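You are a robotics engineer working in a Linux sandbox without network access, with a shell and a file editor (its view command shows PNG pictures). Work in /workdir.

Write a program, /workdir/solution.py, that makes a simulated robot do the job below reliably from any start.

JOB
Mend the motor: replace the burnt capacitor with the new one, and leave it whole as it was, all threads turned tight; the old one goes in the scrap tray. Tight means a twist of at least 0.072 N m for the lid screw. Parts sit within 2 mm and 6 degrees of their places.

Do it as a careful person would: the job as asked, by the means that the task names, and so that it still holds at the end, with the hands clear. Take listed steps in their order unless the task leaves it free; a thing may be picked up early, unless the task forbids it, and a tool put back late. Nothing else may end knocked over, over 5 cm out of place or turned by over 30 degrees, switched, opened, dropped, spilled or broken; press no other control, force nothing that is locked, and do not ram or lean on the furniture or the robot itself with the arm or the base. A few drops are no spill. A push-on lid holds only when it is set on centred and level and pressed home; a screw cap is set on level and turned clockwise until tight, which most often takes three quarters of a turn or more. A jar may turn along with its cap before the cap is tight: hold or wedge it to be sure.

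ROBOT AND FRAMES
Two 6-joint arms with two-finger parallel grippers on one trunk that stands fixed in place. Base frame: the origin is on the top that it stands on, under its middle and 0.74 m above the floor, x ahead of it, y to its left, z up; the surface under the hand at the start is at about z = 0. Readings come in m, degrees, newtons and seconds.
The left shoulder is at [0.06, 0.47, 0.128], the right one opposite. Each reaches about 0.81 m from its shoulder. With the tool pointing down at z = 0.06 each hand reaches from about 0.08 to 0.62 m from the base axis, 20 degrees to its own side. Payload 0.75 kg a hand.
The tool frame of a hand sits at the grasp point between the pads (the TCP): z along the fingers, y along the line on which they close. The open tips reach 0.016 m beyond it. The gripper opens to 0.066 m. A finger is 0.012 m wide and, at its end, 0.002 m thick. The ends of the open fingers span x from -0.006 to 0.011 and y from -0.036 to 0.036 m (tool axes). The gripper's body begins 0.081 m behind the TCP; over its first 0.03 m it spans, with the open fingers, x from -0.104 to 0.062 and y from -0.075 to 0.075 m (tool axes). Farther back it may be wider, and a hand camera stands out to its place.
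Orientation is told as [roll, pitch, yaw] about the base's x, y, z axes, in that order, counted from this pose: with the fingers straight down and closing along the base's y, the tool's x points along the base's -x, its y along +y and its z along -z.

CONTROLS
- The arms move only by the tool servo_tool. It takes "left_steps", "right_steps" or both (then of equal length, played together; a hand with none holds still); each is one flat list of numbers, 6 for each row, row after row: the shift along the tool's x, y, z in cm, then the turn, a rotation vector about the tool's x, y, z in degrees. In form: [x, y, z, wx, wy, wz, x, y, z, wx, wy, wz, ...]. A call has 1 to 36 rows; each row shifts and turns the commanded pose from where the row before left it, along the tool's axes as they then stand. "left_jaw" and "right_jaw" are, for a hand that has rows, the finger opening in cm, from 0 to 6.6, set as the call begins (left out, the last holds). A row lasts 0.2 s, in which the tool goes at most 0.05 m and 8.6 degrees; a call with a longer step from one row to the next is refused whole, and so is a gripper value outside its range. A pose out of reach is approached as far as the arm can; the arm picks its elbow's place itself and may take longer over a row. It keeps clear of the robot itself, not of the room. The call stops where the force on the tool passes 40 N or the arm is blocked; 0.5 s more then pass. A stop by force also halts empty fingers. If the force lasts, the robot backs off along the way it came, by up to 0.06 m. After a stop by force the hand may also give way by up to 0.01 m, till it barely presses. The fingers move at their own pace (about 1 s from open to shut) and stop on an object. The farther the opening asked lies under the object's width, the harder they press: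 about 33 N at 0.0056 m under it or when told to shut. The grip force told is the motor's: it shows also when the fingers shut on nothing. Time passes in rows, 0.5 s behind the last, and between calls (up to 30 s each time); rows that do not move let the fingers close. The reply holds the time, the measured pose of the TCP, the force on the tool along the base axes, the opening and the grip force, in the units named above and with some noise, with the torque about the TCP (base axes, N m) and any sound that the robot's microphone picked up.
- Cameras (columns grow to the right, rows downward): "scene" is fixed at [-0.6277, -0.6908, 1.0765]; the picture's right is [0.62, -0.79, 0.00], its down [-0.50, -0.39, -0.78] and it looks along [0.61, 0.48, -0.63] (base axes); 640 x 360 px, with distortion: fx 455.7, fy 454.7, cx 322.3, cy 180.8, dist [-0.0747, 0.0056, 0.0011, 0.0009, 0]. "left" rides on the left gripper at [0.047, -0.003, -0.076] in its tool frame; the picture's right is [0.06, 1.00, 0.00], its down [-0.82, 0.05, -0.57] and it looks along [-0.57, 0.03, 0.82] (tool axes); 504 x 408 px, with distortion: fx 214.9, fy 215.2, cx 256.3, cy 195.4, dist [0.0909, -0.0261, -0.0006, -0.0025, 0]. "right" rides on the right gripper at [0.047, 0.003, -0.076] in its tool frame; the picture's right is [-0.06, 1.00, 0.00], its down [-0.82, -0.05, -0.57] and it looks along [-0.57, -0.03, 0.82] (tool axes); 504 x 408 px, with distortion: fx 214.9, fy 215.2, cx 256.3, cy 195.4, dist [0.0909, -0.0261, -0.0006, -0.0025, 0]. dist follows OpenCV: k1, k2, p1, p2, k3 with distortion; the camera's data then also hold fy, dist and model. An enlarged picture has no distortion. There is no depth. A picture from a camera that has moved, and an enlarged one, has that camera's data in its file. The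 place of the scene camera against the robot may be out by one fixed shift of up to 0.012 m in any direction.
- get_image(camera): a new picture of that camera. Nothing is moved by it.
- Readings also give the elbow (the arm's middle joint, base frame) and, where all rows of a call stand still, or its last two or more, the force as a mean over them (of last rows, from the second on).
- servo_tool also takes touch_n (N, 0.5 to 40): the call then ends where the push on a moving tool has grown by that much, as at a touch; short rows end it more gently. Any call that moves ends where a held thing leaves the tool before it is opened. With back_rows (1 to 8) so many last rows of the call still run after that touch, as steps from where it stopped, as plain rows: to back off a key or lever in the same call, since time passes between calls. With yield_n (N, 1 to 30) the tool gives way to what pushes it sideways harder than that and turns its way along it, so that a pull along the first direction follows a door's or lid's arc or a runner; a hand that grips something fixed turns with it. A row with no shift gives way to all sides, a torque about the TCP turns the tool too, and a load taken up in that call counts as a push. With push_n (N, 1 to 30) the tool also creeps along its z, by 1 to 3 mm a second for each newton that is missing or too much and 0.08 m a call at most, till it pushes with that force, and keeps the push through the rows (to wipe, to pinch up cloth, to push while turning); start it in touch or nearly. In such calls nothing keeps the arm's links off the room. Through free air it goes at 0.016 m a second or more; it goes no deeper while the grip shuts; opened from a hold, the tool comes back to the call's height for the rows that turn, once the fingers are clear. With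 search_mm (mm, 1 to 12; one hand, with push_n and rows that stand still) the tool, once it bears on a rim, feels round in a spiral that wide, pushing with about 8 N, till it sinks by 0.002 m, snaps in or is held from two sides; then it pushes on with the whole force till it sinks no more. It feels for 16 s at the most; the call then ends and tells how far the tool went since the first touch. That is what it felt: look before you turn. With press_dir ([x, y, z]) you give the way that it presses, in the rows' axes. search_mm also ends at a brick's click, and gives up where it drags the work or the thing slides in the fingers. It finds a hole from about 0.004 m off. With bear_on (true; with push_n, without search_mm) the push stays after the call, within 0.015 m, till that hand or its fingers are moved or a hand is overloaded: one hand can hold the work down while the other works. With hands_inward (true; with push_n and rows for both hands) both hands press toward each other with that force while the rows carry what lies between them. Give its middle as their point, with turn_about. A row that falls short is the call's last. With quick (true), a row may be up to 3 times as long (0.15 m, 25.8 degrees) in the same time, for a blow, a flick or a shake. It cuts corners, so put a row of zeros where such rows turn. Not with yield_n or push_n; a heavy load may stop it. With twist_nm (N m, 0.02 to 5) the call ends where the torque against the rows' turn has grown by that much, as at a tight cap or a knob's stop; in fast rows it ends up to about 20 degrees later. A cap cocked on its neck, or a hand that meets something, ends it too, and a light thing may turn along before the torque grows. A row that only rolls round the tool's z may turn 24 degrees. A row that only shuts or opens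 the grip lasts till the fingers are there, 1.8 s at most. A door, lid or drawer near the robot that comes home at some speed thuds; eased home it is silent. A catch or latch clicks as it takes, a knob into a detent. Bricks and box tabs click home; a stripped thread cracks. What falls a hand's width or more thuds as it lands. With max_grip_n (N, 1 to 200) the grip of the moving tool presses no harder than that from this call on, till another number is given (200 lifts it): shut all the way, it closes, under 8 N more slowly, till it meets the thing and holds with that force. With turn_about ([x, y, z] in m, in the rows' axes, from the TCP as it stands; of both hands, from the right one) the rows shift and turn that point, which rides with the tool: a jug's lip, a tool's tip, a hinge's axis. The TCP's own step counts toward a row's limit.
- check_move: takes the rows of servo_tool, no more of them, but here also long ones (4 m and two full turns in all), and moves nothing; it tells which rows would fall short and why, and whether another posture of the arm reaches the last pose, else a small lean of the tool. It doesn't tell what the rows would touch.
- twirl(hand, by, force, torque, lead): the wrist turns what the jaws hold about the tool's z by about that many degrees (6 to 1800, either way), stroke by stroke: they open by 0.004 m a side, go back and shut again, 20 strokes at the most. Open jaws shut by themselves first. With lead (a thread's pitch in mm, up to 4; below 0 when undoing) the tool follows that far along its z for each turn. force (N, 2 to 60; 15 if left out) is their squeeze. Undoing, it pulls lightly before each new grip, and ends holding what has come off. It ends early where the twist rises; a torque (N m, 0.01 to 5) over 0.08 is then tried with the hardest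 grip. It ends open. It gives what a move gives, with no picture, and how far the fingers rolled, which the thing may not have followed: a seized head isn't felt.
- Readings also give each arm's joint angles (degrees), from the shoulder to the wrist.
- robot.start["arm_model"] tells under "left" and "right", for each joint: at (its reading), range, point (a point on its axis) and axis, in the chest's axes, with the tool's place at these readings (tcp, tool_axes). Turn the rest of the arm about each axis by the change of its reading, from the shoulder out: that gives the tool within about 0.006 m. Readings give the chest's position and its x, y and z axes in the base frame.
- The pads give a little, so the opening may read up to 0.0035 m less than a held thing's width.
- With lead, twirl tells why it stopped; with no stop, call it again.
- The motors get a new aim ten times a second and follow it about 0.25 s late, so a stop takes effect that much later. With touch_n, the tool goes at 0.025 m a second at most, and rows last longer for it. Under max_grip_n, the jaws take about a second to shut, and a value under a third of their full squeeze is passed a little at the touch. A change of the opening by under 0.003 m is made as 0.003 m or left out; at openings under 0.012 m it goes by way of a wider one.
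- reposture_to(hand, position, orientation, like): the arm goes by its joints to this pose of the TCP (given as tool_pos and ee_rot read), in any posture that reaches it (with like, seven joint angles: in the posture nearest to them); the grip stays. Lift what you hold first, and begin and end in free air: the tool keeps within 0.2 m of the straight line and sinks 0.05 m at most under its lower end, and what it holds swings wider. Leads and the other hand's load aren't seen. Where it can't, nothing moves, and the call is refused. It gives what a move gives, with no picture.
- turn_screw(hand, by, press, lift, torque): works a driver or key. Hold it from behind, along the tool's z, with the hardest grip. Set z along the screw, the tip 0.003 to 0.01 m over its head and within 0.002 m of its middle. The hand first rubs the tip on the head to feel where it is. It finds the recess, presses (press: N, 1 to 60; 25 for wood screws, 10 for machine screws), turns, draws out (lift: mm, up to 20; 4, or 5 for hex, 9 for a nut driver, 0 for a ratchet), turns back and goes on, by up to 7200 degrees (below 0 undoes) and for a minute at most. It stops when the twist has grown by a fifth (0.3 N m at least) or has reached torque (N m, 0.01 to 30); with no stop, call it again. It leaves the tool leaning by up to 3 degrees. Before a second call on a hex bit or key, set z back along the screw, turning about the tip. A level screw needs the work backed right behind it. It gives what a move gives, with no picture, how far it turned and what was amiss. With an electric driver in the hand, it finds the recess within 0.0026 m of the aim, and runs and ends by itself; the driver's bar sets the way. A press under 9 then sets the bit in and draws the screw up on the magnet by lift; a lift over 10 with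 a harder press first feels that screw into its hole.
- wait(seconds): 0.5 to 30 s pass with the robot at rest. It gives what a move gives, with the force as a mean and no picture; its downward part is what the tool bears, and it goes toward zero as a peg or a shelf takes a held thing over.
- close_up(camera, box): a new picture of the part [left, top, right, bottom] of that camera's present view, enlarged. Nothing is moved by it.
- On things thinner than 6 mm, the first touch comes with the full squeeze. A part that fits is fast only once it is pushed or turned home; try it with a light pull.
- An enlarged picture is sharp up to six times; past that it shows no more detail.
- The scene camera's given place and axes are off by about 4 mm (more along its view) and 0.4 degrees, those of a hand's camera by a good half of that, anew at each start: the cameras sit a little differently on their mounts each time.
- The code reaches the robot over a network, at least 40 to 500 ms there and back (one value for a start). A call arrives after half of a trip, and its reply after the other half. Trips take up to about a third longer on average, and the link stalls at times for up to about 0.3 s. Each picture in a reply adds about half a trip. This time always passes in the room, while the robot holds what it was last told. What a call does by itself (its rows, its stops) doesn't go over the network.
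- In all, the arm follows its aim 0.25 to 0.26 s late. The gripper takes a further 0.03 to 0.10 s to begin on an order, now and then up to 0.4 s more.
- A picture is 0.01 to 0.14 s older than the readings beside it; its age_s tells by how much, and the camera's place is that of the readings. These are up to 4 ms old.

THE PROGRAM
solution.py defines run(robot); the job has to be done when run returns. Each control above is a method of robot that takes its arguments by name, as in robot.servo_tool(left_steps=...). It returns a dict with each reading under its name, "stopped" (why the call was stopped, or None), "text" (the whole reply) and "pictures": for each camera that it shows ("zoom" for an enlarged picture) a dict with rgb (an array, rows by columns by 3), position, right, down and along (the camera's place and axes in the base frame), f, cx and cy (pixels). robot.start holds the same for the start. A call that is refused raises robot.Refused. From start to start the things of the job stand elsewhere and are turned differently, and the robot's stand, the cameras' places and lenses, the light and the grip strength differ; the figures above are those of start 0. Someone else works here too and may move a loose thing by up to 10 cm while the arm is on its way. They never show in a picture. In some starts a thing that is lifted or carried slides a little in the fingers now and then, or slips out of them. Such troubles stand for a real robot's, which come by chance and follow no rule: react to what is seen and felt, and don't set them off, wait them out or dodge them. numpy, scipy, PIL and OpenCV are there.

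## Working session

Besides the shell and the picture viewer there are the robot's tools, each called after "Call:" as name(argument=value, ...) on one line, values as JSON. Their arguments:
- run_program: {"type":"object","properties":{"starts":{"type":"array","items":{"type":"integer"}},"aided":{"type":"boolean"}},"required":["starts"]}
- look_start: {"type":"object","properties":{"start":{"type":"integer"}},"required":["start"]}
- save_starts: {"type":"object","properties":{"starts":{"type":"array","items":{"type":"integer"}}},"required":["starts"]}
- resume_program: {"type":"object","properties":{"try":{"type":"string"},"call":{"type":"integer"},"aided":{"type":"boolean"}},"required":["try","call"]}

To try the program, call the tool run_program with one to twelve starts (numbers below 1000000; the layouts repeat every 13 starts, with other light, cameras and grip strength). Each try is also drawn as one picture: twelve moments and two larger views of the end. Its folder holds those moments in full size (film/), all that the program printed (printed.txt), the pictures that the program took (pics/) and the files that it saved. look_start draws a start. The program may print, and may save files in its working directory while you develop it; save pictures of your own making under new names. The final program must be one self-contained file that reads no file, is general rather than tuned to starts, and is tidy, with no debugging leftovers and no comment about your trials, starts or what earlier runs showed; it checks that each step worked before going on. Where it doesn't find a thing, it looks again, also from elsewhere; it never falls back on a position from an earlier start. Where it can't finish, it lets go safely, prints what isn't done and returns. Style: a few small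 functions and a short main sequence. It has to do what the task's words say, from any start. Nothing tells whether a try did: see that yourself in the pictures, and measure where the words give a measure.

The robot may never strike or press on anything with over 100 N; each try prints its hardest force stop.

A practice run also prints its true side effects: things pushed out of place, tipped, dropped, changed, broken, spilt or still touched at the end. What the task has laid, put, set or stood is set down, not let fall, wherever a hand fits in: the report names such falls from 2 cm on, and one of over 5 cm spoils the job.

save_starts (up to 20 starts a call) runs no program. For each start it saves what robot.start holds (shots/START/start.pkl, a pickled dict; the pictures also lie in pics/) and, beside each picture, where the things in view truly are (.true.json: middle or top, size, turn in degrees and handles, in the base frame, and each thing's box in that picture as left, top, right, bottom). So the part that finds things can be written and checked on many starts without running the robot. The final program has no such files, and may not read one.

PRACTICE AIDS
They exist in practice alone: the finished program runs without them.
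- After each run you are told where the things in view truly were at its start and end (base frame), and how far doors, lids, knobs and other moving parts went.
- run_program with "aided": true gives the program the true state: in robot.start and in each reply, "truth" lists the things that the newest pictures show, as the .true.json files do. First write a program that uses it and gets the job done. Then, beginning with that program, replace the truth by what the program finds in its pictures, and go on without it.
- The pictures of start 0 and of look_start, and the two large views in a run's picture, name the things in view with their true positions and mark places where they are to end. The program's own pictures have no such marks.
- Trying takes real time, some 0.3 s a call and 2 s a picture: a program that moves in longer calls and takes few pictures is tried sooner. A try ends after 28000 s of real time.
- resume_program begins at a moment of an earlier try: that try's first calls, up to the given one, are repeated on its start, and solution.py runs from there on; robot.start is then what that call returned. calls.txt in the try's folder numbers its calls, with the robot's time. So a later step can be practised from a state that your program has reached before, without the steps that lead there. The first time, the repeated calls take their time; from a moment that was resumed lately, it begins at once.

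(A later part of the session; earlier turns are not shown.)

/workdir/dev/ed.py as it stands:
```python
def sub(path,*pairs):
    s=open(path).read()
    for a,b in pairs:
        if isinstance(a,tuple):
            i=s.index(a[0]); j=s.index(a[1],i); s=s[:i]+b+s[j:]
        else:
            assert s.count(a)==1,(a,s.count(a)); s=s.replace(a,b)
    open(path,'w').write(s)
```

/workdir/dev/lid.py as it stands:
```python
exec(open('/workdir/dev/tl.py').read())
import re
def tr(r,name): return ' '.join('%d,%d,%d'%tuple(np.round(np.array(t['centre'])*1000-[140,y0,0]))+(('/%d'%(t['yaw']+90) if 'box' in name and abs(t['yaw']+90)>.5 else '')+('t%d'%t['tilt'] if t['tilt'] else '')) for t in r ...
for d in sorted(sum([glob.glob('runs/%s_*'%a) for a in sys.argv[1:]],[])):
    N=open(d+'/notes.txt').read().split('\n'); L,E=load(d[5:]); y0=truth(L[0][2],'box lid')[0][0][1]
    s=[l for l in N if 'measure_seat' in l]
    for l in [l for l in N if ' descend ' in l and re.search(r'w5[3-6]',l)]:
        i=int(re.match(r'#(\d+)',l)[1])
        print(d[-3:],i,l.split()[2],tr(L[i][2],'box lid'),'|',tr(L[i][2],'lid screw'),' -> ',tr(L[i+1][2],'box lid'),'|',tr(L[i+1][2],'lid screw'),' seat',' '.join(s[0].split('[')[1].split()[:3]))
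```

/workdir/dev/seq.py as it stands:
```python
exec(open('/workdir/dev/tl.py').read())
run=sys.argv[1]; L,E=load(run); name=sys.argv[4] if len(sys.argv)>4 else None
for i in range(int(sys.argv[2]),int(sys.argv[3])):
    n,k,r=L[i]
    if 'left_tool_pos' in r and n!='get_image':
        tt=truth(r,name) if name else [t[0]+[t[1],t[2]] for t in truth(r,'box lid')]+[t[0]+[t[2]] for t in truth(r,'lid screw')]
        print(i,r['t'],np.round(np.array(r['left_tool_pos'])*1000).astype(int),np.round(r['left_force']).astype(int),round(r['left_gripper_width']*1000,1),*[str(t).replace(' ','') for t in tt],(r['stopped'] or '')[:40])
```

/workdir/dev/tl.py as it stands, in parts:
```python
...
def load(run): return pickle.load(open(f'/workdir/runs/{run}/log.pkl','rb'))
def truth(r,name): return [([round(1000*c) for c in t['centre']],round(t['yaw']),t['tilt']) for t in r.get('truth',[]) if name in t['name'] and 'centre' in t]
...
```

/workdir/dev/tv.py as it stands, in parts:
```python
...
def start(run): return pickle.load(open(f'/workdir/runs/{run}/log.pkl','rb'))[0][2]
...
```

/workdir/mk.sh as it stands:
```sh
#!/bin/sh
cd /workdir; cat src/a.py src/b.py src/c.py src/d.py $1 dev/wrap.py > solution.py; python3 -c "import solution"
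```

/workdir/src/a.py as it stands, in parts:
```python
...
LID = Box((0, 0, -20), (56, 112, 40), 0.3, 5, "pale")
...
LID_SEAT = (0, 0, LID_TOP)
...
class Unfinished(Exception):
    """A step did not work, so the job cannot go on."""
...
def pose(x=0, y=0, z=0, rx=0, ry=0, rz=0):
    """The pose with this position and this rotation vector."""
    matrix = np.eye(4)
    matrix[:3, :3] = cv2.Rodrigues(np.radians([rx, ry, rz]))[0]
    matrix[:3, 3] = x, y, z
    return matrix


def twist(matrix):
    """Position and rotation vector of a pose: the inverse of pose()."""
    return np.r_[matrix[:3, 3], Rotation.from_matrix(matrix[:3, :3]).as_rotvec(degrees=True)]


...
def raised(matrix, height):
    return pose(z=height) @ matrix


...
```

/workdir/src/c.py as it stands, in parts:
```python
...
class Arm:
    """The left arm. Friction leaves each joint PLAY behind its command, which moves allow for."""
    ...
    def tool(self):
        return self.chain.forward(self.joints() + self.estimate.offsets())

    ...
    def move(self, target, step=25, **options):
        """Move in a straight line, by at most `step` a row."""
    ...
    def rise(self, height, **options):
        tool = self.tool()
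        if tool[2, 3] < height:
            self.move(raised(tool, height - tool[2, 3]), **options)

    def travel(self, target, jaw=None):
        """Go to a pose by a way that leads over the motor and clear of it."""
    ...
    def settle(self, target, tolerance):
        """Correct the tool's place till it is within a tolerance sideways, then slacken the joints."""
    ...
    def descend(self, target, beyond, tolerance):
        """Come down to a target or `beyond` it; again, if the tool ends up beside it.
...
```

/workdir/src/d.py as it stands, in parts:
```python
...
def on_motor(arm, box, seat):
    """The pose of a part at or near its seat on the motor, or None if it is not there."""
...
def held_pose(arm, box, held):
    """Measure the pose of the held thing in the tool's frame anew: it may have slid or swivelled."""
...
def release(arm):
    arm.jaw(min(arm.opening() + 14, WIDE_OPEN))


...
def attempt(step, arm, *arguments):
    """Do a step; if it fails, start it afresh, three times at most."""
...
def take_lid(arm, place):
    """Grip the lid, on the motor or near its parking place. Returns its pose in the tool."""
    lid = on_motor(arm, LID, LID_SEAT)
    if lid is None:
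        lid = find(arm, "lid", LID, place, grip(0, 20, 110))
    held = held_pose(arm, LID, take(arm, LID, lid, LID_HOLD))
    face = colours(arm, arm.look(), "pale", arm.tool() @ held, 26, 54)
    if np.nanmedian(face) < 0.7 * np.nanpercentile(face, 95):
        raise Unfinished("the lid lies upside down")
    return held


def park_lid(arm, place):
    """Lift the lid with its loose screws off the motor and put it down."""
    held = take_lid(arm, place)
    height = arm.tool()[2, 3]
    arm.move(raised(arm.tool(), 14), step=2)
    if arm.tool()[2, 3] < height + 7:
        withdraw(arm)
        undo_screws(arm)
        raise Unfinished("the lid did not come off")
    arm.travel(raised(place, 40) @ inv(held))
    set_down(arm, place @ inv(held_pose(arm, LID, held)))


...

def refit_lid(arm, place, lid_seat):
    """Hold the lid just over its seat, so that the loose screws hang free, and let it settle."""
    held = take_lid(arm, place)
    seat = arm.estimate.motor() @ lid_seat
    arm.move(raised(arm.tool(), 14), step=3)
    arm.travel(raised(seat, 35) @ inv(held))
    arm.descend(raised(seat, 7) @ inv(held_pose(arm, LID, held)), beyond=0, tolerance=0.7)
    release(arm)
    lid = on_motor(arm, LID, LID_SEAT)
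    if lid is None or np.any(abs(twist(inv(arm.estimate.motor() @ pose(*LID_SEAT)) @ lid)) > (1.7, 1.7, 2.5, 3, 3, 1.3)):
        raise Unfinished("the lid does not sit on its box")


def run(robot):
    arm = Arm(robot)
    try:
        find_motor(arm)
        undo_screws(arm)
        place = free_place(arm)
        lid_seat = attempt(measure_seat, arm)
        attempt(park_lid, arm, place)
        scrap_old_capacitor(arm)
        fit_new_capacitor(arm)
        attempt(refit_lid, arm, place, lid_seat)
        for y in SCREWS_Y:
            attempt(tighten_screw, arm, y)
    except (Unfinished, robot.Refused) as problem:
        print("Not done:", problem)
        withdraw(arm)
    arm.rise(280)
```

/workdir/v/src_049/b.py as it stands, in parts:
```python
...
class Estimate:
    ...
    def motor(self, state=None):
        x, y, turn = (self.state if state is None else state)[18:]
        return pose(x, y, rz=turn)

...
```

```bash
cd /workdir; for d in runs/053_*; do echo ${d: -3}; grep "RES\|left the tool" $d/notes.txt | sed -E 's/RES //; s/-?[01],-?[01],142 \| 0,4[567],152 0,-4[567],152/OK/g; s/  */ /g' | awk '{ if ($0 ~ /=> OK => (OK)? *$/) { ok=ok " " $2 } else print substr($0,1,200) } END {print "   ok:" ok}'; done
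```

```text
700
#364 FATAL 2,-1,158/1t10 | 2,42,173t10 4,-48,157t10
   ok: 13 10 7 13 10
701
#283 FATAL 3,-2,179t4 | 3,44,183t4 2,-47,189t4
   ok: 10 7 13
702
#580 7 16 1,0,149 | 1,45,157 1,-47,156 => 0,1,143t1 | 0,46,152 1,-44,153t7 => 0,0,142t1 | 0,46,152 1,-44,153t6
   ok: 10 7 13 10 7 13 10 7 13 10 13
703
#115 FATAL 2,-1,159/2t9 | 1,43,172t9 4,-48,159t9
   ok:
704
#247 FATAL 1,-3,158t13 | 2,40,175t13 2,-50,155t13
   ok: 13 10 7
705
   ok: 7 13 10 7 13 10 7 13 10 7 13 10
706
   ok: 7 13 10 7 13 10 7 13 10 7 13 10
707
#147 10 19 1,0,153 | 2,46,159 2,-46,160 => 0,0,144t2 | 0,48,153t7 0,-46,152 => 0,0,144t2 | 0,48,153t6 0,-46,152
#174 FATAL 1,-2,177t1 | 1,45,189t9 0,-49,183t1
   ok:
708
#251 7 8 0,-1,148 | 0,45,155 -1,-47,155 => 4,-1,145/3t5 | 2,45,153t2 7,-48,153t8 => 6,0,144/1t5 | 10,46,152t5 8,-46,153t9
#279 FATAL 2,-1,177 | 7,45,186t17 3,-46,184
   ok: 7 13 10
709
   ok: 13 10 7 13 10 7 13 10 7 13 10 7
710
   ok: 7 13 10 7 13 10 7 13 10 7 13 10
711
   ok: 13 10 7 13 10 7 13 10 7 13 10 7
```

```bash
cd /workdir; python3 dev/seq.py 053_start703 109 116 | cut -c1-200; python3 dev/seq.py 053_start700 358 365 | cut -c1-200;  python3 dev/seq.py 053_start704 241 248 | cut -c1-200; python3 dev/seq.py 053_start701 277 284 | cut -c1-200
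```

```text
110 232.6 [153 106 148] [0 0 0] 55.0 [140,100,142,-90,0] [140,146,152,0] [140,54,152,0] 
112 236.2 [154 106 172] [ 0  1 -3] 55.0 [140,100,167,-90,0] [140,146,174,0] [140,54,174,0] 
113 237.3 [153 107 188] [ 0 -1 -3] 55.0 [140,101,182,-90,0] [140,148,189,0] [140,55,189,0] 
114 238.7 [184  88 198] [-1  4 -2] 56.1 [172,82,175,-89,3] [171,128,184,3] [172,36,179,3] 
115 240.1 [156 104 184] [ 2 -4  0] 55.2 [142,99,159,-88,9] [141,143,172,9] [144,52,159,9] 
359 452.6 [141  95 150] [-1 -2  3] 55.0 [140,100,142,-90,0] [140,146,152,0] [140,54,152,0] 
361 455.3 [141  95 174] [ 0  1 -3] 55.0 [141,100,166,-90,0] [140,146,174,0] [140,54,173,0] 
362 456.2 [141  96 190] [ 1  1 -4] 55.0 [141,101,182,-90,1] [140,147,189,1] [140,55,189,1] 
363 457.2 [169  76 200] [-1  5 -2] 56.0 [169,81,187,-90,1] [168,127,194,1] [168,35,193,1] 
364 458.3 [144  93 187] [ 2 -8  1] 55.4 [142,99,158,-89,10] [142,142,173,10] [144,52,157,10] 
242 351.6 [143 100 152] [-1  0 -1] 55.0 [140,100,142,-90,0] [140,146,152,0] [140,54,152,0] 
244 354.8 [143 100 172] [ 0 -1 -4] 55.0 [140,100,162,-90,1] [140,146,170,1] [140,54,168,1] 
245 355.8 [143  99 193] [ 0 -1 -4] 55.0 [140,100,183,-90,1] [140,145,191,1] [140,53,190,1] 
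246 356.9 [173  82 203] [-2  5 -3] 56.0 [170,81,189,-91,2] [170,127,198,2] [169,35,195,2] 
247 358.1 [145  96 190] [ 1 -6  2] 55.0 [141,97,158,-90,13] [142,140,175,13] [142,50,155,13] 
278 370.3 [144 100 151] [0 1 0] 55.0 [140,100,142,-90,0] [140,146,152,0] [140,54,152,0] 
280 373.0 [144 101 175] [ 0  0 -4] 55.0 [140,102,167,-90,3] [140,147,171,3] [140,56,176,3] 
281 373.8 [144 101 191] [ 1  0 -3] 55.0 [140,101,182,-90,3] [140,146,187,3] [140,55,192,3] 
282 374.9 [175  80 200] [-1  4 -3] 55.0 [171,80,191,-90,3] [171,125,196,3] [171,34,201,3] 
283 376.0 [147  98 187] [ 2 -6  1] 55.0 [143,98,179,-90,4] [143,144,183,4] [142,53,189,4] 
```

```bash
cd /workdir; python3 - <<'E'
exec(open('/workdir/dev/tl.py').read())
for run,a,b in (('053_start703',112,116),('053_start700',362,365),('053_start704',245,248)):
    L,E=load(run)
    for i in range(a,b):
        n,k,r=L[i]; print(run[-3:],i,len(k['left_steps'])//6,k.get('left_jaw'),np.round(k['left_steps'][:6],1),r['left_gripper_width'],r['left_grasp_force'],r['left_force'],r['left_ft_torque'])
# slides
for d in sorted(sum([glob.glob('runs/%s_*'%a) for a in ('042','046','049','050','051','052','053')],[])):
    L,E=load(d[5:]); p=None
    for i,(n,k,r) in enumerate(L):
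        if 'left_tool_pos' not in r or n=='get_image': continue
        w=r['left_gripper_width']*1000
        if p is not None and p['left_grasp_force']>10 and p['left_gripper_width']>.015 and 'left_jaw' not in k and abs(w-p['left_gripper_width']*1000)>0.55 and 'push_n' not in k:
            print(d[5:],i,'w',round(p['left_gripper_width']*1000,1),round(w,1),r['left_grasp_force'],np.round(1000*(np.array(r['left_tool_pos'])-p['left_tool_pos'])),round(r['left_tool_pos'][2]*1000))
        p=r
E
```

```text
703 112 9 None [ 0.   0.1 -1.2 -0.3 -1.3 -0.2] 0.055 29.5 [0.4, 1.1, -2.7] [-0.15, -0.02, 0.0]
703 113 1 None [ 0.2  0.1 -1.5  0.2  0.1 -0.2] 0.055 30.0 [0.0, -0.6, -2.6] [-0.13, -0.03, -0.05]
703 114 2 None [-1.2  1.5  0.7  0.6  2.  -0. ] 0.0561 0.9 [-0.8, 4.1, -1.5] [-0.12, -0.01, 0.0]
703 115 2 None [ 1.2 -1.7 -0.1 -0.6 -1.7  0.2] 0.0552 30.8 [2.0, -4.2, -0.4] [0.09, 0.06, -0.01]
700 362 1 None [ 0.  -0.1 -1.6 -0.  -0.1 -0.2] 0.055 33.2 [1.0, 0.6, -3.7] [-0.09, 0.03, -0.01]
700 363 2 None [-1.1  1.6  0.8  0.6  1.7  0.1] 0.056 0.5 [-1.0, 4.6, -2.2] [-0.04, -0.08, 0.0]
700 364 2 None [ 1.2 -1.6 -0.2 -0.8 -1.4  0.1] 0.0554 33.0 [2.1, -7.7, 0.7] [-0.08, -0.04, 0.03]
704 245 1 None [ 0.   0.1 -2.   0.2 -0.5 -0.3] 0.055 33.0 [0.4, -1.0, -4.3] [-0.14, -0.07, -0.02]
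704 246 2 None [-1.2  1.5  0.8  0.4  1.9  0. ] 0.056 0.1 [-1.5, 5.2, -2.9] [-0.13, 0.01, -0.02]
704 247 2 None [ 1.2 -1.6 -0.1 -0.4 -1.3 -0. ] 0.055 32.8 [0.9, -6.3, 2.2] [0.01, 0.0, -0.02]
042_start302 98 w 54.9 20.3 0.0 [-1.  1. 49.] 218
046_start401 232 w 54.8 56.0 33.3 [ 2. -0. -4.] 150
046_start403 257 w 54.7 55.5 32.4 [-0.  0. -1.] 154
049_start503 103 w 55.1 0.0 23.2 [145. -92.   2.] 214
051_start600 250 w 54.9 56.1 0.1 [0. 1. 7.] 36
052_start300 113 w 55.1 0.0 22.3 [ 98. -60.  35.] 206
052_start401 272 w 54.8 56.4 0.2 [-2.  0. 13.] 165
052_start401 563 w 55.0 0.0 26.4 [100. -62.   4.] 216
053_start700 363 w 55.0 56.0 0.5 [ 28. -20.  11.] 200
053_start703 114 w 55.0 56.1 0.9 [ 30. -19.  10.] 198
053_start704 246 w 55.0 56.0 0.1 [ 30. -18.  10.] 203
```

```bash
cd /workdir; python3 - <<'E'
import sys; sys.path.insert(0,'dev')
from ed import sub
sub('src/d.py',
('np.nanmedian(face) < 0.7 *','np.nanmedian(face) < 0.75 *'),
('''    arm.travel(raised(place, 40) @ inv(held))
''','''    arm.rise(height + 35, step=3)
    arm.travel(raised(place, 50) @ inv(held))
'''),
(('def refit_lid(arm','def run(robot)'),'''def refit_lid(arm, place, lid_seat):
    """Hold the lid just over its seat, so that the loose screws hang free, and let it settle."""
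    held = take_lid(arm, place)
    seat = arm.estimate.motor() @ lid_seat
    arm.move(raised(arm.tool(), 14), step=3)
    arm.travel(raised(seat, 70) @ inv(held))
    try:
        held = held_pose(arm, LID, held)
    except Unfinished:
        arm.travel(raised(place, 50) @ inv(held))
        raise
    arm.move(raised(seat, 35) @ inv(held), step=8)
    arm.descend(raised(seat, 12) @ inv(held_pose(arm, LID, held)), beyond=0, tolerance=0.7)
    release(arm)
    lid = on_motor(arm, LID, LID_SEAT)
    seat = arm.estimate.motor() @ pose(*LID_SEAT)
    if lid is None or np.any(abs(twist(inv(seat) @ lid)) > (1.7, 1.7, 2.5, 3, 3, 1.3)):
        raise Unfinished("the lid does not sit on its box")


'''))
E
grep -n "state" runs/053_start70[034]/notes.txt | cut -c1-200; grep -n "held_pose" runs/053_start70[034]/notes.txt | tail -20 | cut -c1-120 | awk -F: '{a[$1]=$0} END {for (k in a) print a[k]}'; head -3 runs/053_start703/calls.txt; tail -2 runs/053_start70[034]/calls.txt | cut -c1-100
```

```text
runs/053_start700/notes.txt:153:#364 state [ -0.    -0.28   0.3    2.09   0.52   2.7   -0.     0.     0.    -0.    -0.     0.     0.12   1.29   3.27  -0.14   0.16   0.06 133.84  97.    -0.69]
runs/053_start703/notes.txt:53:#115 state [ -0.03  -0.61  -0.04   4.06  -2.52   0.21  -0.     0.     0.    -0.    -0.    -0.     0.66  -1.11   6.56   0.02   0.14   0.08 141.65  95.1   -0.73]
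runs/053_start704/notes.txt:109:#247 state [  0.04  -0.29   0.63   1.81  -0.76  -2.09  -0.     0.     0.    -0.    -0.     0.    -0.     1.32  -0.25   0.2   -0.03   0.02 137.24  99.44  -0.53]
runs/053_start703/notes.txt:50:#109 held_pose (2) [ -0.6   0.5 -11.  126.7 127.4   0.4] 
runs/053_start700/notes.txt:150:#358 held_pose (2) [ -0.8  -0.1 -11.6 127.4 127.1   0.3] 
runs/053_start704/notes.txt:106:#241 held_pose (2) [  0.    1.  -10.7 127.4 126.8   1.3] 
1 4.2 s servo_tool
2 5.7 s wait
3 6.2 s get_imagetail: option used in invalid context -- 2
```

```bash
cd /workdir; cat > dev/e.py <<'E'

def tr(arm,name):
    y0=round(arm.estimate.state[19]/50)*50
    return ' '.join('%d,%d,%d'%tuple(np.round(np.array(t['centre'])*1000-[140,y0,0]))+(('/%d'%(t['yaw']+90) if 'box' in name and abs(t['yaw']+90)>.5 else '')+('t%d'%t['tilt'] if t['tilt'] else '')) for t in arm.reply.get('truth',[]) if name in t['name'] and 'centre' in t)
def both(arm): return tr(arm,'box lid')+' | '+tr(arm,'lid screw')
_S={458:("-0. -0.28 0.3 2.09 0.52 2.7 -0. 0. 0. -0. -0. 0. 0.12 1.29 3.27 -0.14 0.16 0.06 133.84 97. -0.69","-0.8 -0.1 -11.6 127.4 127.1 0.3"),
240:("-0.03 -0.61 -0.04 4.06 -2.52 0.21 -0. 0. 0. -0. -0. -0. 0.66 -1.11 6.56 0.02 0.14 0.08 141.65 95.1 -0.73","-0.6 0.5 -11. 126.7 127.4 0.4"),
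358:("0.04 -0.29 0.63 1.81 -0.76 -2.09 -0. 0. 0. -0. -0. 0. -0. 1.32 -0.25 0.2 -0.03 0.02 137.24 99.44 -0.53","0. 1. -10.7 127.4 126.8 1.3")}
def dev_run(robot):
    global take_lid
    arm=Arm(robot); s,h=_S[min(_S,key=lambda t:abs(t-robot.start['t']))]
    arm.estimate.state=np.array(s.split(),float); arm.estimate.covariance*=0.01; arm.estimate.covariance[18:,18:]=np.eye(3)*.3; held=pose(*np.array(h.split(),float))
    real=take_lid
    def fake(*a):
        global take_lid
        take_lid=real; return held
    take_lid=fake
    try: attempt(refit_lid,arm,arm.estimate.motor()@pose(145,-90,40),pose(0,-0.5,161.3))
    except Unfinished as e: print('Not done',e)
    print(both(arm))
E
./mk.sh dev/e.py
```

```text
(no output)
```

Call:
resume_program(try="053_start703", call=115, aided=true)

```text
start 703: the program ran to its end; ended at 372 s after 90 calls; force stops 0; side effects: none; picture: runs/054_start703/film.png
truly, at the start (base frame, m): terminal box lid middle [0.14, 0.1, 0.142], turned -90.0 degrees; new capacitor middle [0.156, -0.083, 0.034], turned -90.0 degrees; scrap top [0.2, 0.377, 0.004], turned -113.0 degrees; leaflet middle [0.405, 0.369, 0.133], turned -90.0 degrees; scrap tray middle [0.2, 0.377, 0.015], turned -113.0 degrees; returned motor middle [0.14, 0.092, 0.072], turned -90.0 degrees
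truly, at the end (base frame, m): terminal box lid middle [0.14, 0.1, 0.142], turned -90.0 degrees; new capacitor middle [0.156, -0.083, 0.034], turned -90.0 degrees; lid screw middle [0.14, 0.146, 0.152], turned -38.0 degrees; lid screw middle [0.14, 0.054, 0.152], turned -50.0 degrees; scrap top [0.2, 0.377, 0.004], turned -113.0 degrees; returned motor middle [0.14, 0.092, 0.072], turned -90.0 degrees; scrap tray middle [0.2, 0.377, 0.015], turned -113.0 degrees; stubby screwdriver middle [0.064, -0.149, 0.017], turned 89.0 degrees; leaflet middle [0.405, 0.369, 0.133], turned -90.0 degrees
refit_lid: a part is not seen in the fingers; trying again
0,0,142 | 0,46,152 0,-46,152
```

Call:
resume_program(try="053_start704", call=247, aided=true)

```text
start 704: the program ran to its end; ended at 449 s after 73 calls; force stops 0; side effects: none; picture: runs/055_start704/film.png
truly, at the start (base frame, m): terminal box lid middle [0.14, 0.1, 0.142], turned -90.0 degrees; new capacitor middle [0.156, -0.083, 0.034], turned -90.0 degrees; scrap top [0.09, 0.293, 0.004], turned -81.0 degrees; leaflet middle [0.378, 0.391, 0.133], turned -103.0 degrees; scrap tray middle [0.09, 0.293, 0.015], turned -81.0 degrees
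truly, at the end (base frame, m): terminal box lid middle [0.14, 0.1, 0.142], turned -90.0 degrees; new capacitor middle [0.156, -0.083, 0.034], turned -90.0 degrees; lid screw middle [0.14, 0.146, 0.152], turned -25.0 degrees; lid screw middle [0.14, 0.054, 0.152], turned 13.0 degrees; scrap top [0.09, 0.293, 0.004], turned -81.0 degrees; returned motor middle [0.14, 0.092, 0.072], turned -90.0 degrees; scrap tray middle [0.09, 0.293, 0.015], turned -81.0 degrees; stubby screwdriver middle [0.011, -0.123, 0.017], turned 67.0 degrees; leaflet middle [0.378, 0.391, 0.133], turned -103.0 degrees
refit_lid: a part is not seen in the fingers; trying again
0,0,142 | 0,46,152 0,-46,152
```

```bash
cd /workdir; ./mk.sh; sed -n '/^def measure_seat/,/^def pull_old/p' src/d.py
```

```text
def measure_seat(arm):
    """The lid's seat on the motor as it shows from the lid's hold: errors of arm and camera then cancel."""
    seat = arm.estimate.motor() @ pose(*LID_SEAT)
    arm.travel(arm.above(seat @ LID_HOLD, 35), WIDE_OPEN)
    arm.descend(seat @ LID_HOLD, beyond=0, tolerance=2)
    return inv(arm.estimate.motor()) @ arm.tool() @ held_pose(arm, LID, inv(arm.tool()) @ seat)


def take_lid(arm, place):
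    """Grip the lid, on the motor or near its parking place. Returns its pose in the tool."""
    lid = on_motor(arm, LID, LID_SEAT)
    if lid is None:
        lid = find(arm, "lid", LID, place, grip(0, 20, 110))
    held = held_pose(arm, LID, take(arm, LID, lid, LID_HOLD))
    face = colours(arm, arm.look(), "pale", arm.tool() @ held, 26, 54)
    if np.nanmedian(face) < 0.75 * np.nanpercentile(face, 95):
        raise Unfinished("the lid lies upside down")
    return held


def park_lid(arm, place):
    """Lift the lid with its loose screws off the motor and put it down."""
    held = take_lid(arm, place)
    height = arm.tool()[2, 3]
    arm.move(raised(arm.tool(), 14), step=2)
    if arm.tool()[2, 3] < height + 7:
        withdraw(arm)
        undo_screws(arm)
        raise Unfinished("the lid did not come off")
    arm.rise(height + 35, step=3)
    arm.travel(raised(place, 50) @ inv(held))
    set_down(arm, place @ inv(held_pose(arm, LID, held)))


def pull_old_capacitor(arm):
```

Call:
run_program(starts=[604,607,800,801,802,803,804,805,806,807,808,809], aided=true)

```text
start 604: the program ran to its end; ended at 668 s after 457 calls; force stops 0; side effects: none; picture: runs/056_start604/film.png
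truly, at the start (base frame, m): terminal box lid middle [0.14, 0.1, 0.142], turned -90.0 degrees; new capacitor middle [0.156, -0.083, 0.034], turned -90.0 degrees; scrap top [0.194, 0.303, 0.004], turned -80.0 degrees; leaflet middle [0.417, 0.333, 0.133], turned -94.0 degrees; scrap tray middle [0.194, 0.303, 0.015], turned -80.0 degrees; returned motor middle [0.14, 0.092, 0.072], turned -90.0 degrees
truly, at the end (base frame, m): terminal box lid middle [0.14, 0.101, 0.142], turned -90.0 degrees; lid screw middle [0.14, 0.054, 0.149], turned -40.0 degrees; burnt capacitor middle [0.215, 0.311, 0.014], turned -85.0 degrees; returned motor middle [0.14, 0.092, 0.072], turned -90.0 degrees; stubby screwdriver middle [0.031, -0.157, 0.017], turned 110.0 degrees; scrap tray middle [0.194, 0.303, 0.015], turned -80.0 degrees; leaflet middle [0.417, 0.333, 0.133], turned -94.0 degrees
A lid screw bears 0.084 N m.
A lid screw bears 0.075 N m.

start 607: the program ran to its end; ended at 713 s after 511 calls; force stops 0; side effects: none; picture: runs/056_start607/film.png
truly, at the start (base frame, m): terminal box lid middle [0.14, 0.1, 0.142], turned -90.0 degrees; new capacitor middle [0.156, -0.083, 0.034], turned -90.0 degrees; scrap top [0.261, 0.341, 0.004], turned -82.0 degrees; leaflet middle [0.461, 0.28, 0.133], turned -84.0 degrees; scrap tray middle [0.261, 0.341, 0.015], turned -82.0 degrees; returned motor middle [0.14, 0.092, 0.072], turned -90.0 degrees
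truly, at the end (base frame, m): terminal box lid middle [0.14, 0.101, 0.142], turned -90.0 degrees; lid screw middle [0.14, 0.054, 0.149], turned -31.0 degrees; burnt capacitor middle [0.234, 0.35, 0.014], turned -89.0 degrees; scrap top [0.261, 0.341, 0.004], turned -82.0 degrees; returned motor middle [0.14, 0.092, 0.072], turned -90.0 degrees; stubby screwdriver middle [-0.027, -0.136, 0.017], turned 91.0 degrees; scrap tray middle [0.261, 0.341, 0.015], turned -82.0 degrees; leaflet middle [0.461, 0.28, 0.133], turned -84.0 degrees
park_lid: a part slipped out of the fingers; trying again
A lid screw bears 0.098 N m.
A lid screw bears 0.082 N m.

start 800: the program ran to its end; ended at 725 s after 464 calls; force stops 0; side effects: none; picture: runs/056_start800/film.png
truly, at the start (base frame, m): terminal box lid middle [0.14, 0.1, 0.142], turned -90.0 degrees; new capacitor middle [0.156, -0.083, 0.034], turned -90.0 degrees; scrap top [0.209, 0.351, 0.004], turned -100.0 degrees; leaflet middle [0.436, 0.286, 0.133], turned -82.0 degrees; scrap tray middle [0.209, 0.351, 0.015], turned -100.0 degrees; returned motor middle [0.14, 0.092, 0.072], turned -90.0 degrees
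truly, at the end (base frame, m): terminal box lid middle [0.14, 0.1, 0.142], turned -90.0 degrees; lid screw middle [0.14, 0.054, 0.149], turned -35.0 degrees; scrap top [0.209, 0.351, 0.004], turned -100.0 degrees; returned motor middle [0.14, 0.092, 0.072], turned -90.0 degrees; stubby screwdriver middle [0.05, -0.101, 0.017], turned 84.0 degrees; scrap tray middle [0.209, 0.351, 0.015], turned -100.0 degrees; leaflet middle [0.436, 0.286, 0.133], turned -82.0 degrees
A lid screw bears 0.080 N m.
A lid screw bears 0.072 N m.

start 801: the program ran to its end; ended at 734 s after 446 calls; force stops 0; side effects: none; picture: runs/056_start801/film.png
truly, at the start (base frame, m): terminal box lid middle [0.14, 0.1, 0.142], turned -90.0 degrees; new capacitor middle [0.156, -0.083, 0.034], turned -90.0 degrees; scrap top [0.176, 0.309, 0.004], turned -87.0 degrees; leaflet middle [0.364, 0.444, 0.133], turned -94.0 degrees; scrap tray middle [0.176, 0.309, 0.015], turned -87.0 degrees; returned motor middle [0.14, 0.092, 0.072], turned -90.0 degrees
truly, at the end (base frame, m): terminal box lid middle [0.14, 0.1, 0.142], turned -90.0 degrees; lid screw middle [0.14, 0.054, 0.149], turned -64.0 degrees; burnt capacitor middle [0.15, 0.318, 0.014], turned -88.0 degrees; scrap top [0.176, 0.309, 0.004], turned -87.0 degrees; returned motor middle [0.14, 0.092, 0.072], turned -90.0 degrees; stubby screwdriver middle [-0.021, -0.127, 0.017], turned 93.0 degrees; scrap tray middle [0.176, 0.309, 0.015], turned -87.0 degrees
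A lid screw bears 0.086 N m.
A lid screw bears 0.090 N m.

start 802: the program ran to its end; ended at 741 s after 515 calls; force stops 0; side effects: none; picture: runs/056_start802/film.png
truly, at the start (base frame, m): terminal box lid middle [0.14, 0.1, 0.142], turned -90.0 degrees; new capacitor middle [0.156, -0.083, 0.034], turned -90.0 degrees; scrap top [0.261, 0.341, 0.004], turned -82.0 degrees; leaflet middle [0.461, 0.28, 0.133], turned -84.0 degrees; scrap tray middle [0.261, 0.341, 0.015], turned -82.0 degrees; returned motor middle [0.14, 0.092, 0.072], turned -90.0 degrees
truly, at the end (base frame, m): terminal box lid middle [0.14, 0.101, 0.142], turned -90.0 degrees; lid screw middle [0.14, 0.054, 0.149], turned -41.0 degrees; burnt capacitor middle [0.288, 0.348, 0.014], turned -87.0 degrees; scrap top [0.261, 0.341, 0.004], turned -82.0 degrees; returned motor middle [0.14, 0.092, 0.072], turned -90.0 degrees; stubby screwdriver middle [-0.027, -0.136, 0.017], turned 91.0 degrees; scrap tray middle [0.261, 0.341, 0.015], turned -82.0 degrees; leaflet middle [0.461, 0.28, 0.133], turned -84.0 degrees
A lid screw bears 0.082 N m.
A lid screw bears 0.084 N m.

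start 803: the program ran to its end; ended at 719 s after 448 calls; force stops 0; side effects: none; picture: runs/056_start803/film.png
truly, at the start (base frame, m): terminal box lid middle [0.14, 0.05, 0.142], turned -90.0 degrees; new capacitor middle [0.156, -0.133, 0.034], turned -90.0 degrees; scrap top [0.141, 0.243, 0.004], turned -90.0 degrees; leaflet middle [0.355, 0.374, 0.133], turned -87.0 degrees; returned motor middle [0.14, 0.042, 0.072], turned -90.0 degrees; scrap tray middle [0.141, 0.243, 0.015], turned -90.0 degrees
truly, at the end (base frame, m): terminal box lid middle [0.14, 0.05, 0.142], turned -90.0 degrees; lid screw middle [0.14, 0.004, 0.149], turned -54.0 degrees; burnt capacitor middle [0.14, 0.252, 0.021], turned -90.0 degrees; scrap top [0.141, 0.243, 0.004], turned -90.0 degrees; returned motor middle [0.14, 0.042, 0.072], turned -90.0 degrees; stubby screwdriver middle [0.025, -0.15, 0.017], turned 100.0 degrees; scrap tray middle [0.141, 0.243, 0.015], turned -90.0 degrees
A lid screw bears 0.082 N m.
A lid screw bears 0.079 N m.

start 804: the program ran to its end; ended at 768 s after 499 calls; force stops 0; side effects: none; picture: runs/056_start804/film.png
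truly, at the start (base frame, m): terminal box lid middle [0.14, 0.1, 0.142], turned -90.0 degrees; new capacitor middle [0.156, -0.083, 0.034], turned -90.0 degrees; scrap top [0.252, 0.365, 0.004], turned -83.0 degrees; leaflet middle [0.471, 0.328, 0.133], turned -88.0 degrees; scrap tray middle [0.252, 0.365, 0.015], turned -83.0 degrees; returned motor middle [0.14, 0.092, 0.072], turned -90.0 degrees
truly, at the end (base frame, m): terminal box lid middle [0.14, 0.1, 0.142], turned -90.0 degrees; lid screw middle [0.14, 0.054, 0.149], turned -37.0 degrees; returned motor middle [0.14, 0.092, 0.072], turned -90.0 degrees; stubby screwdriver middle [0.043, -0.111, 0.017], turned 110.0 degrees; scrap tray middle [0.252, 0.365, 0.015], turned -83.0 degrees
A lid screw bears 0.082 N m.
A lid screw bears 0.077 N m.

start 805: the program ran to its end; ended at 746 s after 469 calls; force stops 0; side effects: none; picture: runs/056_start805/film.png
truly, at the start (base frame, m): terminal box lid middle [0.14, 0.1, 0.142], turned -90.0 degrees; new capacitor middle [0.156, -0.083, 0.034], turned -90.0 degrees; scrap top [0.069, 0.292, 0.004], turned -97.0 degrees; leaflet middle [0.363, 0.442, 0.133], turned -91.0 degrees; returned motor middle [0.14, 0.092, 0.072], turned -90.0 degrees; scrap tray middle [0.069, 0.292, 0.015], turned -97.0 degrees
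truly, at the end (base frame, m): terminal box lid middle [0.14, 0.1, 0.142], turned -90.0 degrees; lid screw middle [0.14, 0.054, 0.149], turned -37.0 degrees; burnt capacitor middle [0.042, 0.302, 0.014], turned -90.0 degrees; scrap top [0.068, 0.292, 0.004], turned -97.0 degrees; returned motor middle [0.14, 0.092, 0.072], turned -90.0 degrees; stubby screwdriver middle [0.033, -0.117, 0.017], turned 49.0 degrees; scrap tray middle [0.068, 0.292, 0.015], turned -97.0 degrees
A lid screw bears 0.088 N m.
A lid screw bears 0.086 N m.

start 806: the program ran to its end; ended at 941 s after 579 calls; force stops 0; side effects: none; picture: runs/056_start806/film.png
truly, at the start (base frame, m): terminal box lid middle [0.14, 0.05, 0.142], turned -90.0 degrees; new capacitor middle [0.156, -0.133, 0.034], turned -90.0 degrees; scrap top [0.147, 0.255, 0.004], turned -58.0 degrees; leaflet middle [0.39, 0.266, 0.133], turned -102.0 degrees; scrap tray middle [0.147, 0.255, 0.015], turned -58.0 degrees; returned motor middle [0.14, 0.042, 0.072], turned -90.0 degrees
truly, at the end (base frame, m): terminal box lid middle [0.14, 0.05, 0.142], turned -90.0 degrees; lid screw middle [0.14, 0.004, 0.149], turned -26.0 degrees; burnt capacitor middle [0.169, 0.263, 0.014], turned -81.0 degrees; scrap top [0.147, 0.255, 0.004], turned -58.0 degrees; returned motor middle [0.14, 0.042, 0.072], turned -90.0 degrees; stubby screwdriver middle [0.062, -0.128, 0.017], turned 71.0 degrees; scrap tray middle [0.147, 0.255, 0.015], turned -58.0 degrees; leaflet middle [0.39, 0.266, 0.133], turned -102.0 degrees
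A lid screw bears 0.086 N m.
A lid screw bears 0.074 N m.

start 807: the program ran to its end; ended at 762 s after 459 calls; force stops 0; side effects: none; picture: runs/056_start807/film.png
truly, at the start (base frame, m): terminal box lid middle [0.14, 0.1, 0.142], turned -90.0 degrees; new capacitor middle [0.156, -0.083, 0.034], turned -90.0 degrees; scrap top [0.2, 0.377, 0.004], turned -113.0 degrees; leaflet middle [0.405, 0.369, 0.133], turned -90.0 degrees; scrap tray middle [0.2, 0.377, 0.015], turned -113.0 degrees; returned motor middle [0.14, 0.092, 0.072], turned -90.0 degrees
truly, at the end (base frame, m): terminal box lid middle [0.14, 0.1, 0.142], turned -90.0 degrees; lid screw middle [0.14, 0.054, 0.149], turned -68.0 degrees; scrap top [0.2, 0.377, 0.004], turned -113.0 degrees; returned motor middle [0.14, 0.092, 0.072], turned -90.0 degrees; stubby screwdriver middle [0.064, -0.149, 0.017], turned 89.0 degrees; scrap tray middle [0.2, 0.377, 0.015], turned -113.0 degrees
A lid screw bears 0.084 N m.
A lid screw bears 0.084 N m.

start 808: the program ran to its end; ended at 688 s after 489 calls; force stops 0; side effects: none; picture: runs/056_start808/film.png
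truly, at the start (base frame, m): terminal box lid middle [0.14, 0.1, 0.142], turned -90.0 degrees; new capacitor middle [0.156, -0.083, 0.034], turned -90.0 degrees; scrap top [0.09, 0.293, 0.004], turned -81.0 degrees; leaflet middle [0.378, 0.391, 0.133], turned -103.0 degrees; scrap tray middle [0.09, 0.293, 0.015], turned -81.0 degrees; returned motor middle [0.14, 0.092, 0.072], turned -90.0 degrees
truly, at the end (base frame, m): terminal box lid middle [0.14, 0.101, 0.142], turned -90.0 degrees; lid screw middle [0.14, 0.054, 0.149], turned -25.0 degrees; burnt capacitor middle [0.064, 0.304, 0.014], turned -89.0 degrees; scrap top [0.09, 0.293, 0.004], turned -81.0 degrees; returned motor middle [0.14, 0.092, 0.072], turned -90.0 degrees; stubby screwdriver middle [0.011, -0.123, 0.017], turned 67.0 degrees; scrap tray middle [0.09, 0.293, 0.015], turned -81.0 degrees
park_lid: a part slipped out of the fingers; trying again
A lid screw bears 0.079 N m.
A lid screw bears 0.075 N m.

start 809: the program ran to its end; ended at 777 s after 463 calls; force stops 0; side effects: none; picture: runs/056_start809/film.png
truly, at the start (base frame, m): terminal box lid middle [0.14, 0.1, 0.142], turned -90.0 degrees; new capacitor middle [0.156, -0.083, 0.034], turned -90.0 degrees; scrap top [0.273, 0.29, 0.004], turned -59.0 degrees; leaflet middle [0.469, 0.287, 0.133], turned -89.0 degrees; scrap tray middle [0.273, 0.29, 0.015], turned -59.0 degrees; returned motor middle [0.14, 0.092, 0.072], turned -90.0 degrees
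truly, at the end (base frame, m): terminal box lid middle [0.14, 0.101, 0.142], turned -90.0 degrees; lid screw middle [0.14, 0.054, 0.149], turned -49.0 degrees; burnt capacitor middle [0.29, 0.298, 0.014], turned -71.0 degrees; scrap top [0.273, 0.29, 0.004], turned -59.0 degrees; returned motor middle [0.14, 0.092, 0.072], turned -90.0 degrees; stubby screwdriver middle [-0.044, -0.109, 0.017], turned 71.0 degrees; scrap tray middle [0.273, 0.29, 0.015], turned -59.0 degrees; leaflet middle [0.469, 0.287, 0.133], turned -89.0 degrees
A lid screw bears 0.087 N m.
A lid screw bears 0.077 N m.
```

```bash
cd /workdir; cat > dev/end.py <<'E'
exec(open('/workdir/dev/tl.py').read())
for d in sorted(sum([glob.glob('runs/%s_*'%a) for a in sys.argv[1:]],[])):
    L,E=load(d[5:]); y0=truth(L[0][2],'box lid')[0][0][1]; last={}; first={}
    for n,k,r in L:
        for t in r.get('truth',[]):
            if 'centre' not in t: continue
            c=np.round(np.array(t['centre'])*1000-[140,y0,0]).astype(int); nm=t['name']
            if nm=='lid screw':
                if c[2]>153 or c[2]<140: continue
                nm='A' if c[1]>0 else 'B'
            last[nm]=(c,round(t['yaw']),t['tilt']); first.setdefault(nm,last[nm])
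    snap=sum('snap' in r['text'] for n,k,r in L[1:]); crack=sum('crack' in r['text'] for n,k,r in L[1:])
    print(d[-3:],'new',last['new capacitor'][0],last['new capacitor'][2],'snap',snap,'crack',crack,'old-tray',(last['burnt capacitor'][0]-last['scrap tray'][0]),*['%s z%d %+d'%(s,last[s][0][2],(first[s][1]-last[s][1]+180)%360-180) for s in 'AB'])
E
python3 dev/end.py 056; python3 dev/lid.py 056; for r in 607 808; do i=$(grep "left the tool" runs/056_start$r/notes.txt | head -1 | sed 's/#\([0-9]*\).*/\1/'); python3 dev/seq.py 056_start$r $((i-1)) $((i+2)) | cut -c1-170; done
```

```text
604 new [  0  14 140] 1 snap 1 crack 0 old-tray [21  8 -1] A z149 -102 B z149 -50
607 new [  0  15 140] 2 snap 1 crack 0 old-tray [-27   9  -1] A z149 -45 B z149 -59
800 new [  0  14 140] 1 snap 1 crack 0 old-tray [28 11 -1] A z149 -37 B z149 -55
801 new [  0  15 140] 0 snap 1 crack 0 old-tray [-26   9  -1] A z149 -39 B z149 -26
802 new [  0  14 140] 0 snap 1 crack 0 old-tray [27  7 -1] A z149 -51 B z149 -49
803 new [  0  14 140] 0 snap 1 crack 0 old-tray [-1  9  6] A z149 -42 B z149 -36
804 new [  0  15 140] 0 snap 1 crack 0 old-tray [24  7 -1] A z149 -46 B z149 -53
805 new [  0  14 140] 1 snap 1 crack 0 old-tray [-26  10  -1] A z149 -41 B z149 -53
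806 new [  0  14 140] 0 snap 1 crack 0 old-tray [22  8 -1] A z149 -22 B z149 -64
807 new [  0  14 140] 1 snap 1 crack 0 old-tray [25  8 -1] A z149 -39 B z149 -22
808 new [  0  14 140] 0 snap 1 crack 0 old-tray [-26  11  -1] A z149 -20 B z149 -65
809 new [  0  14 140] 0 snap 1 crack 0 old-tray [17  8 -1] A z149 -35 B z149 -41
604 259 (8) 0,0,154 | 1,46,161 1,-46,162  ->  0,0,142 | 0,46,152 0,-46,152  seat 0.4 0.3 161.
607 302 (32) 1,1,154 | 1,47,161 1,-46,161  ->  0,0,142 | 0,46,152 0,-46,152  seat 0.7 0. 161.3
800 276 (18) 0,0,154 | 0,45,161 0,-47,162  ->  0,1,142 | 0,46,152 0,-46,152  seat -0.3 -1.3 160.9
801 255 (7) 0,1,153 | -1,46,160 0,-46,160  ->  0,0,142 | 0,46,152 0,-46,152  seat 0.4 -0.2 160.9
802 312 (17) 1,0,154t1 | 1,45,161t1 1,-47,160t1  ->  0,0,142 | 0,46,152 0,-46,152  seat -0.7 -0.9 161.
803 261 (10) 0,0,153 | 0,46,160 0,-45,160  ->  0,0,142 | 0,46,152 0,-46,152  seat 0.4 -1. 161.1
804 312 (45) 1,0,154 | 1,45,161 0,-47,160  ->  0,1,142 | 0,46,152 0,-46,152  seat -0.5 -1.1 161.1
805 267 (16) 0,0,153t1 | 1,45,160t1 1,-47,159t1  ->  0,0,142 | 0,46,152 0,-46,152  seat -1.9 0.2 162.1
806 286 (17) 0,0,149t2 | 0,46,157t2 1,-46,155t2  ->  0,0,142 | 0,46,152 0,-46,152  seat 0.2 -1.2 160.8
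807 260 (17) 0,0,153 | 0,46,160 0,-46,160  ->  0,0,142 | 0,46,152 0,-46,152  seat 0.3 0.3 161.
808 288 (7) -1,0,155 | -1,46,162 -1,-46,162  ->  0,1,142 | 0,46,152 0,-46,152  seat -1.3 -1.1 160.7
809 266 (7) 0,0,154 | 0,46,161 0,-46,161  ->  0,0,142 | 0,46,152 0,-46,152  seat -0.5 -1.5 161.6
115 196.7 [141  98 185] [ 0  0 -3] 54.9 [140,100,177,-90,0] [140,146,184,0] [140,54,184,0] 
116 197.7 [141  98 218] [ 0  2 -4] 3.0 [140,100,142,-90,0] [140,146,152,0] [140,54,152,0] stopped in row 2 (left hand): the held t
117 198.7 [142  98 218] [0 0 0] 17.0 [140,100,142,-90,0] [140,146,152,0] [140,54,152,0] 
114 195.5 [143  98 163] [ 0 -1 -4] 54.7 [140,100,153,-90,1] [140,146,160,1] [140,54,159,1] 
115 197.9 [144  99 189] [ 0  0 -3] 30.8 [140,100,142,-90,0] [140,146,152,0] [140,54,152,0] stopped in row 9 (left hand): the held t
116 199.1 [144  99 189] [0 1 0] 44.5 [140,100,142,-90,0] [140,146,152,0] [140,54,152,0] 
```

```bash
cd /workdir; python3 - <<'E'
exec(open('/workdir/dev/tl.py').read())
import re
for d in sorted(glob.glob('runs/056_*')):
    N=open(d+'/notes.txt').read().split('\n'); L,E=load(d[5:]); y0=truth(L[0][2],'box lid')[0][0][1]
    i0=int(re.match(r'#(\d+)',[l for l in N if ' refit_lid ' in l][-1])[1]); o=[]
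    for sg in (1,-1):
        ys=[[t[1] for t in truth(r,'lid screw') if (t[0][1]-y0)*sg>0] for n,k,r in L[i0:]]; ys=[y[0] for y in ys if y]
        o.append('%4d->%4d d%+d'%(ys[0],ys[-1],(ys[0]-ys[-1]+180)%360-180))
    print(d[-3:],*o,[l.split()[3] for l in N if ' wrench ' in l])
E
```

```text
604   11->  12 d-1  -38-> -40 d+2 ['0.073', '0.093', '0.085', '0.066', '0.072', '0.088']
607  -44-> -45 d+1  -29-> -31 d+2 ['0.091', '0.104', '0.098', '0.072', '0.087', '0.086']
800  -42-> -53 d+11  -25-> -35 d+10 ['0.077', '0.075', '0.090', '0.064', '0.073', '0.080']
801  -51-> -51 d+0  -49-> -64 d+15 ['0.087', '0.088', '0.084', '0.095', '0.088', '0.087']
802  -39-> -39 d+0  -33-> -41 d+8 ['0.076', '0.093', '0.079', '0.088', '0.086', '0.079']
803  -49-> -48 d-1  -52-> -54 d+2 ['0.088', '0.077', '0.082', '0.077', '0.078', '0.083']
804  -38-> -44 d+6  -29-> -37 d+8 ['0.081', '0.081', '0.083', '0.078', '0.075', '0.079']
805  -49-> -49 d+0  -36-> -37 d+1 ['0.082', '0.089', '0.091', '0.061', '0.108', '0.090']
806  -58-> -68 d+10  -23-> -26 d+3 ['0.090', '0.088', '0.079', '0.066', '0.070', '0.069', '0.061', '0.075', '0.072', '0.076']
807  -51-> -51 d+0  -67-> -68 d+1 ['0.078', '0.085', '0.088', '0.090', '0.079', '0.084']
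808  -64-> -70 d+6  -27-> -25 d-2 ['0.069', '0.079', '0.090', '0.070', '0.084', '0.071']
809  -49-> -55 d+6  -47-> -49 d+2 ['0.083', '0.096', '0.081', '0.081', '0.070', '0.080']
```

```bash
cd /workdir; ls runs | grep "^04[3-8]" | tr '\n' ' '; echo; d=$(ls -d runs/048_* | head -1); sed -n '/^def dev_run/,/^# =====/p' $d/solution.py; grep -h "RES" runs/048_*/notes.txt | cut -c1-200 | head -20; cat dev/tq.py | head -30
```

```text
043_start307 044_start307 045_start301 045_start303 045_start306 045_start307 045_start310 046_start400 046_start401 046_start402 046_start403 046_start404 046_start405 046_start406 046_start407 046_start408 046_start409 046_start410 046_start411 047_start301 047_start303 047_start311 047_start401 047_start402 047_start406 047_start409 047_start410 048_start402 048_start403 048_start405 048_start409 
def dev_run(robot):
    arm=Arm(robot); find_motor(arm)
    try:
        for h in (14,20,20,30,30):
            held=take(arm,CAPACITOR,find(arm,'new',CAPACITOR,arm.estimate.motor()@pose(16,-183,RACK_TOP),grip(0,5,70,tilt=-12)),CAPACITOR_HOLD)
            arm.move(raised(arm.tool(),h),step=4); a=tr(arm,'new cap'); arm.jaw(23); arm.rise(150); arm.jaw(66); arm.look(); note('RES new',h,a,'->',tr(arm,'new cap'))
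    except Unfinished as e: note('RES',e); withdraw(arm)
    undo_screws(arm); attempt(park_lid,arm,free_place(arm))
    try:
        for h in (14,20,20,30,30):
            take(arm,CAPACITOR,on_motor(arm,CAPACITOR,CAPACITOR_SEAT),CAPACITOR_HOLD)
            arm.move(raised(arm.tool(),h),step=4); a=tr(arm,'burnt'); arm.jaw(23); arm.rise(230); arm.jaw(66); arm.look(); note('RES old',h,a,'->',tr(arm,'burnt'))
    except (Unfinished,TypeError) as e: note('RES',e); withdraw(arm)


# ======== development harness
#53 RES new 14 [(16, -182, 42, 0, 1)] -> [(16, -183, 34, 0, 0)]
#80 RES new 20 [(16, -184, 55, 0, 0)] -> [(92, -159, 10, 68, 90)]
#105 RES a part is not where it was seen
#228 RES old 14 [(-1, 14, 155, 0, 1)] -> [(0, 13, 147, 0, 1)]
#253 RES old 20 [(-1, 14, 170, 0, 2)] -> [(393, 39, 17, 68, 180)]
#47 RES new 14 [(15, -181, 42, 0, 1)] -> [(55, -158, 17, -18, 180)]
#71 RES the new was not found
#51 RES new 14 [(15, -182, 46, 0, 0)] -> [(16, -183, 34, 0, 0)]
#78 RES new 20 [(15, -182, 47, 0, 1)] -> [(16, -183, 34, 1, 0)]
#107 RES new 20 [(17, -182, 47, 0, 2)] -> [(18, -170, 42, 3, 37)]
#134 RES new 30 [(19, -169, 65, 7, 36)] -> [(-5, -132, 12, 226, 95)]
#163 RES the new was not found
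#282 RES old 14 [(0, 15, 151, 0, 1)] -> [(0, 15, 147, 0, 1)]
#309 RES old 20 [(0, 15, 166, 0, 4)] -> [(94, -129, 17, 31, 180)]
#48 RES new 14 [(16, -183, 44, 0, 0)] -> [(16, -183, 34, 0, 0)]
#75 RES new 20 [(15, -183, 50, 0, 1)] -> [(16, -183, 34, 0, 0)]
#106 RES new 20 [(16, -182, 48, 0, 1)] -> [(57, -180, 17, -2, 180)]
#134 RES the new was not found
#253 RES old 14 [(0, 14, 153, 0, 1)] -> [(0, 15, 147, 0, 0)]
#279 RES old 20 [(-1, 15, 165, 0, 0)] -> [(-173, -73, -730, -67, 90)]
exec(open('/workdir/dev/tl.py').read())
import re
R=[]
for d in sorted(sum([glob.glob('runs/%s*'%a) for a in sys.argv[1:]],[])):
    N=open(d+'/notes.txt').read(); L,E=load(d[5:]); w=[];g=[];y=[];fz=[]
    for m in re.finditer(r'#(\d+) wrench \((\d+)\) ([\d.-]+)',N):
        i,n=int(m[1]),int(m[2]); 
        if float(m[3])<0.03: continue
        w.append(float(m[3])); g.append(L[i-2][2]['left_grasp_force']); fz.append(np.mean([L[j][2]['left_force'][2] for j in range(i-16,i)]))
        def yaw(r):
            s=truth(r,'lid screw'); p=r['left_tool_pos'][1]*1000; s=[t for t in s if abs(t[0][1]-p)<25]
            return s[0][1] if s else np.nan
        y.append((yaw(L[i-n][2])-yaw(L[i][2])+180)%360-180)
    if w: print(d[-3:],'grip %.1f Fz %.1f mean %.3f'%(np.mean(g),np.mean(fz),np.mean(w)),'turned',np.array(y)); R.append((np.mean(g),np.mean(fz),np.mean(w)))
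print(np.corrcoef(np.transpose(R)))
```

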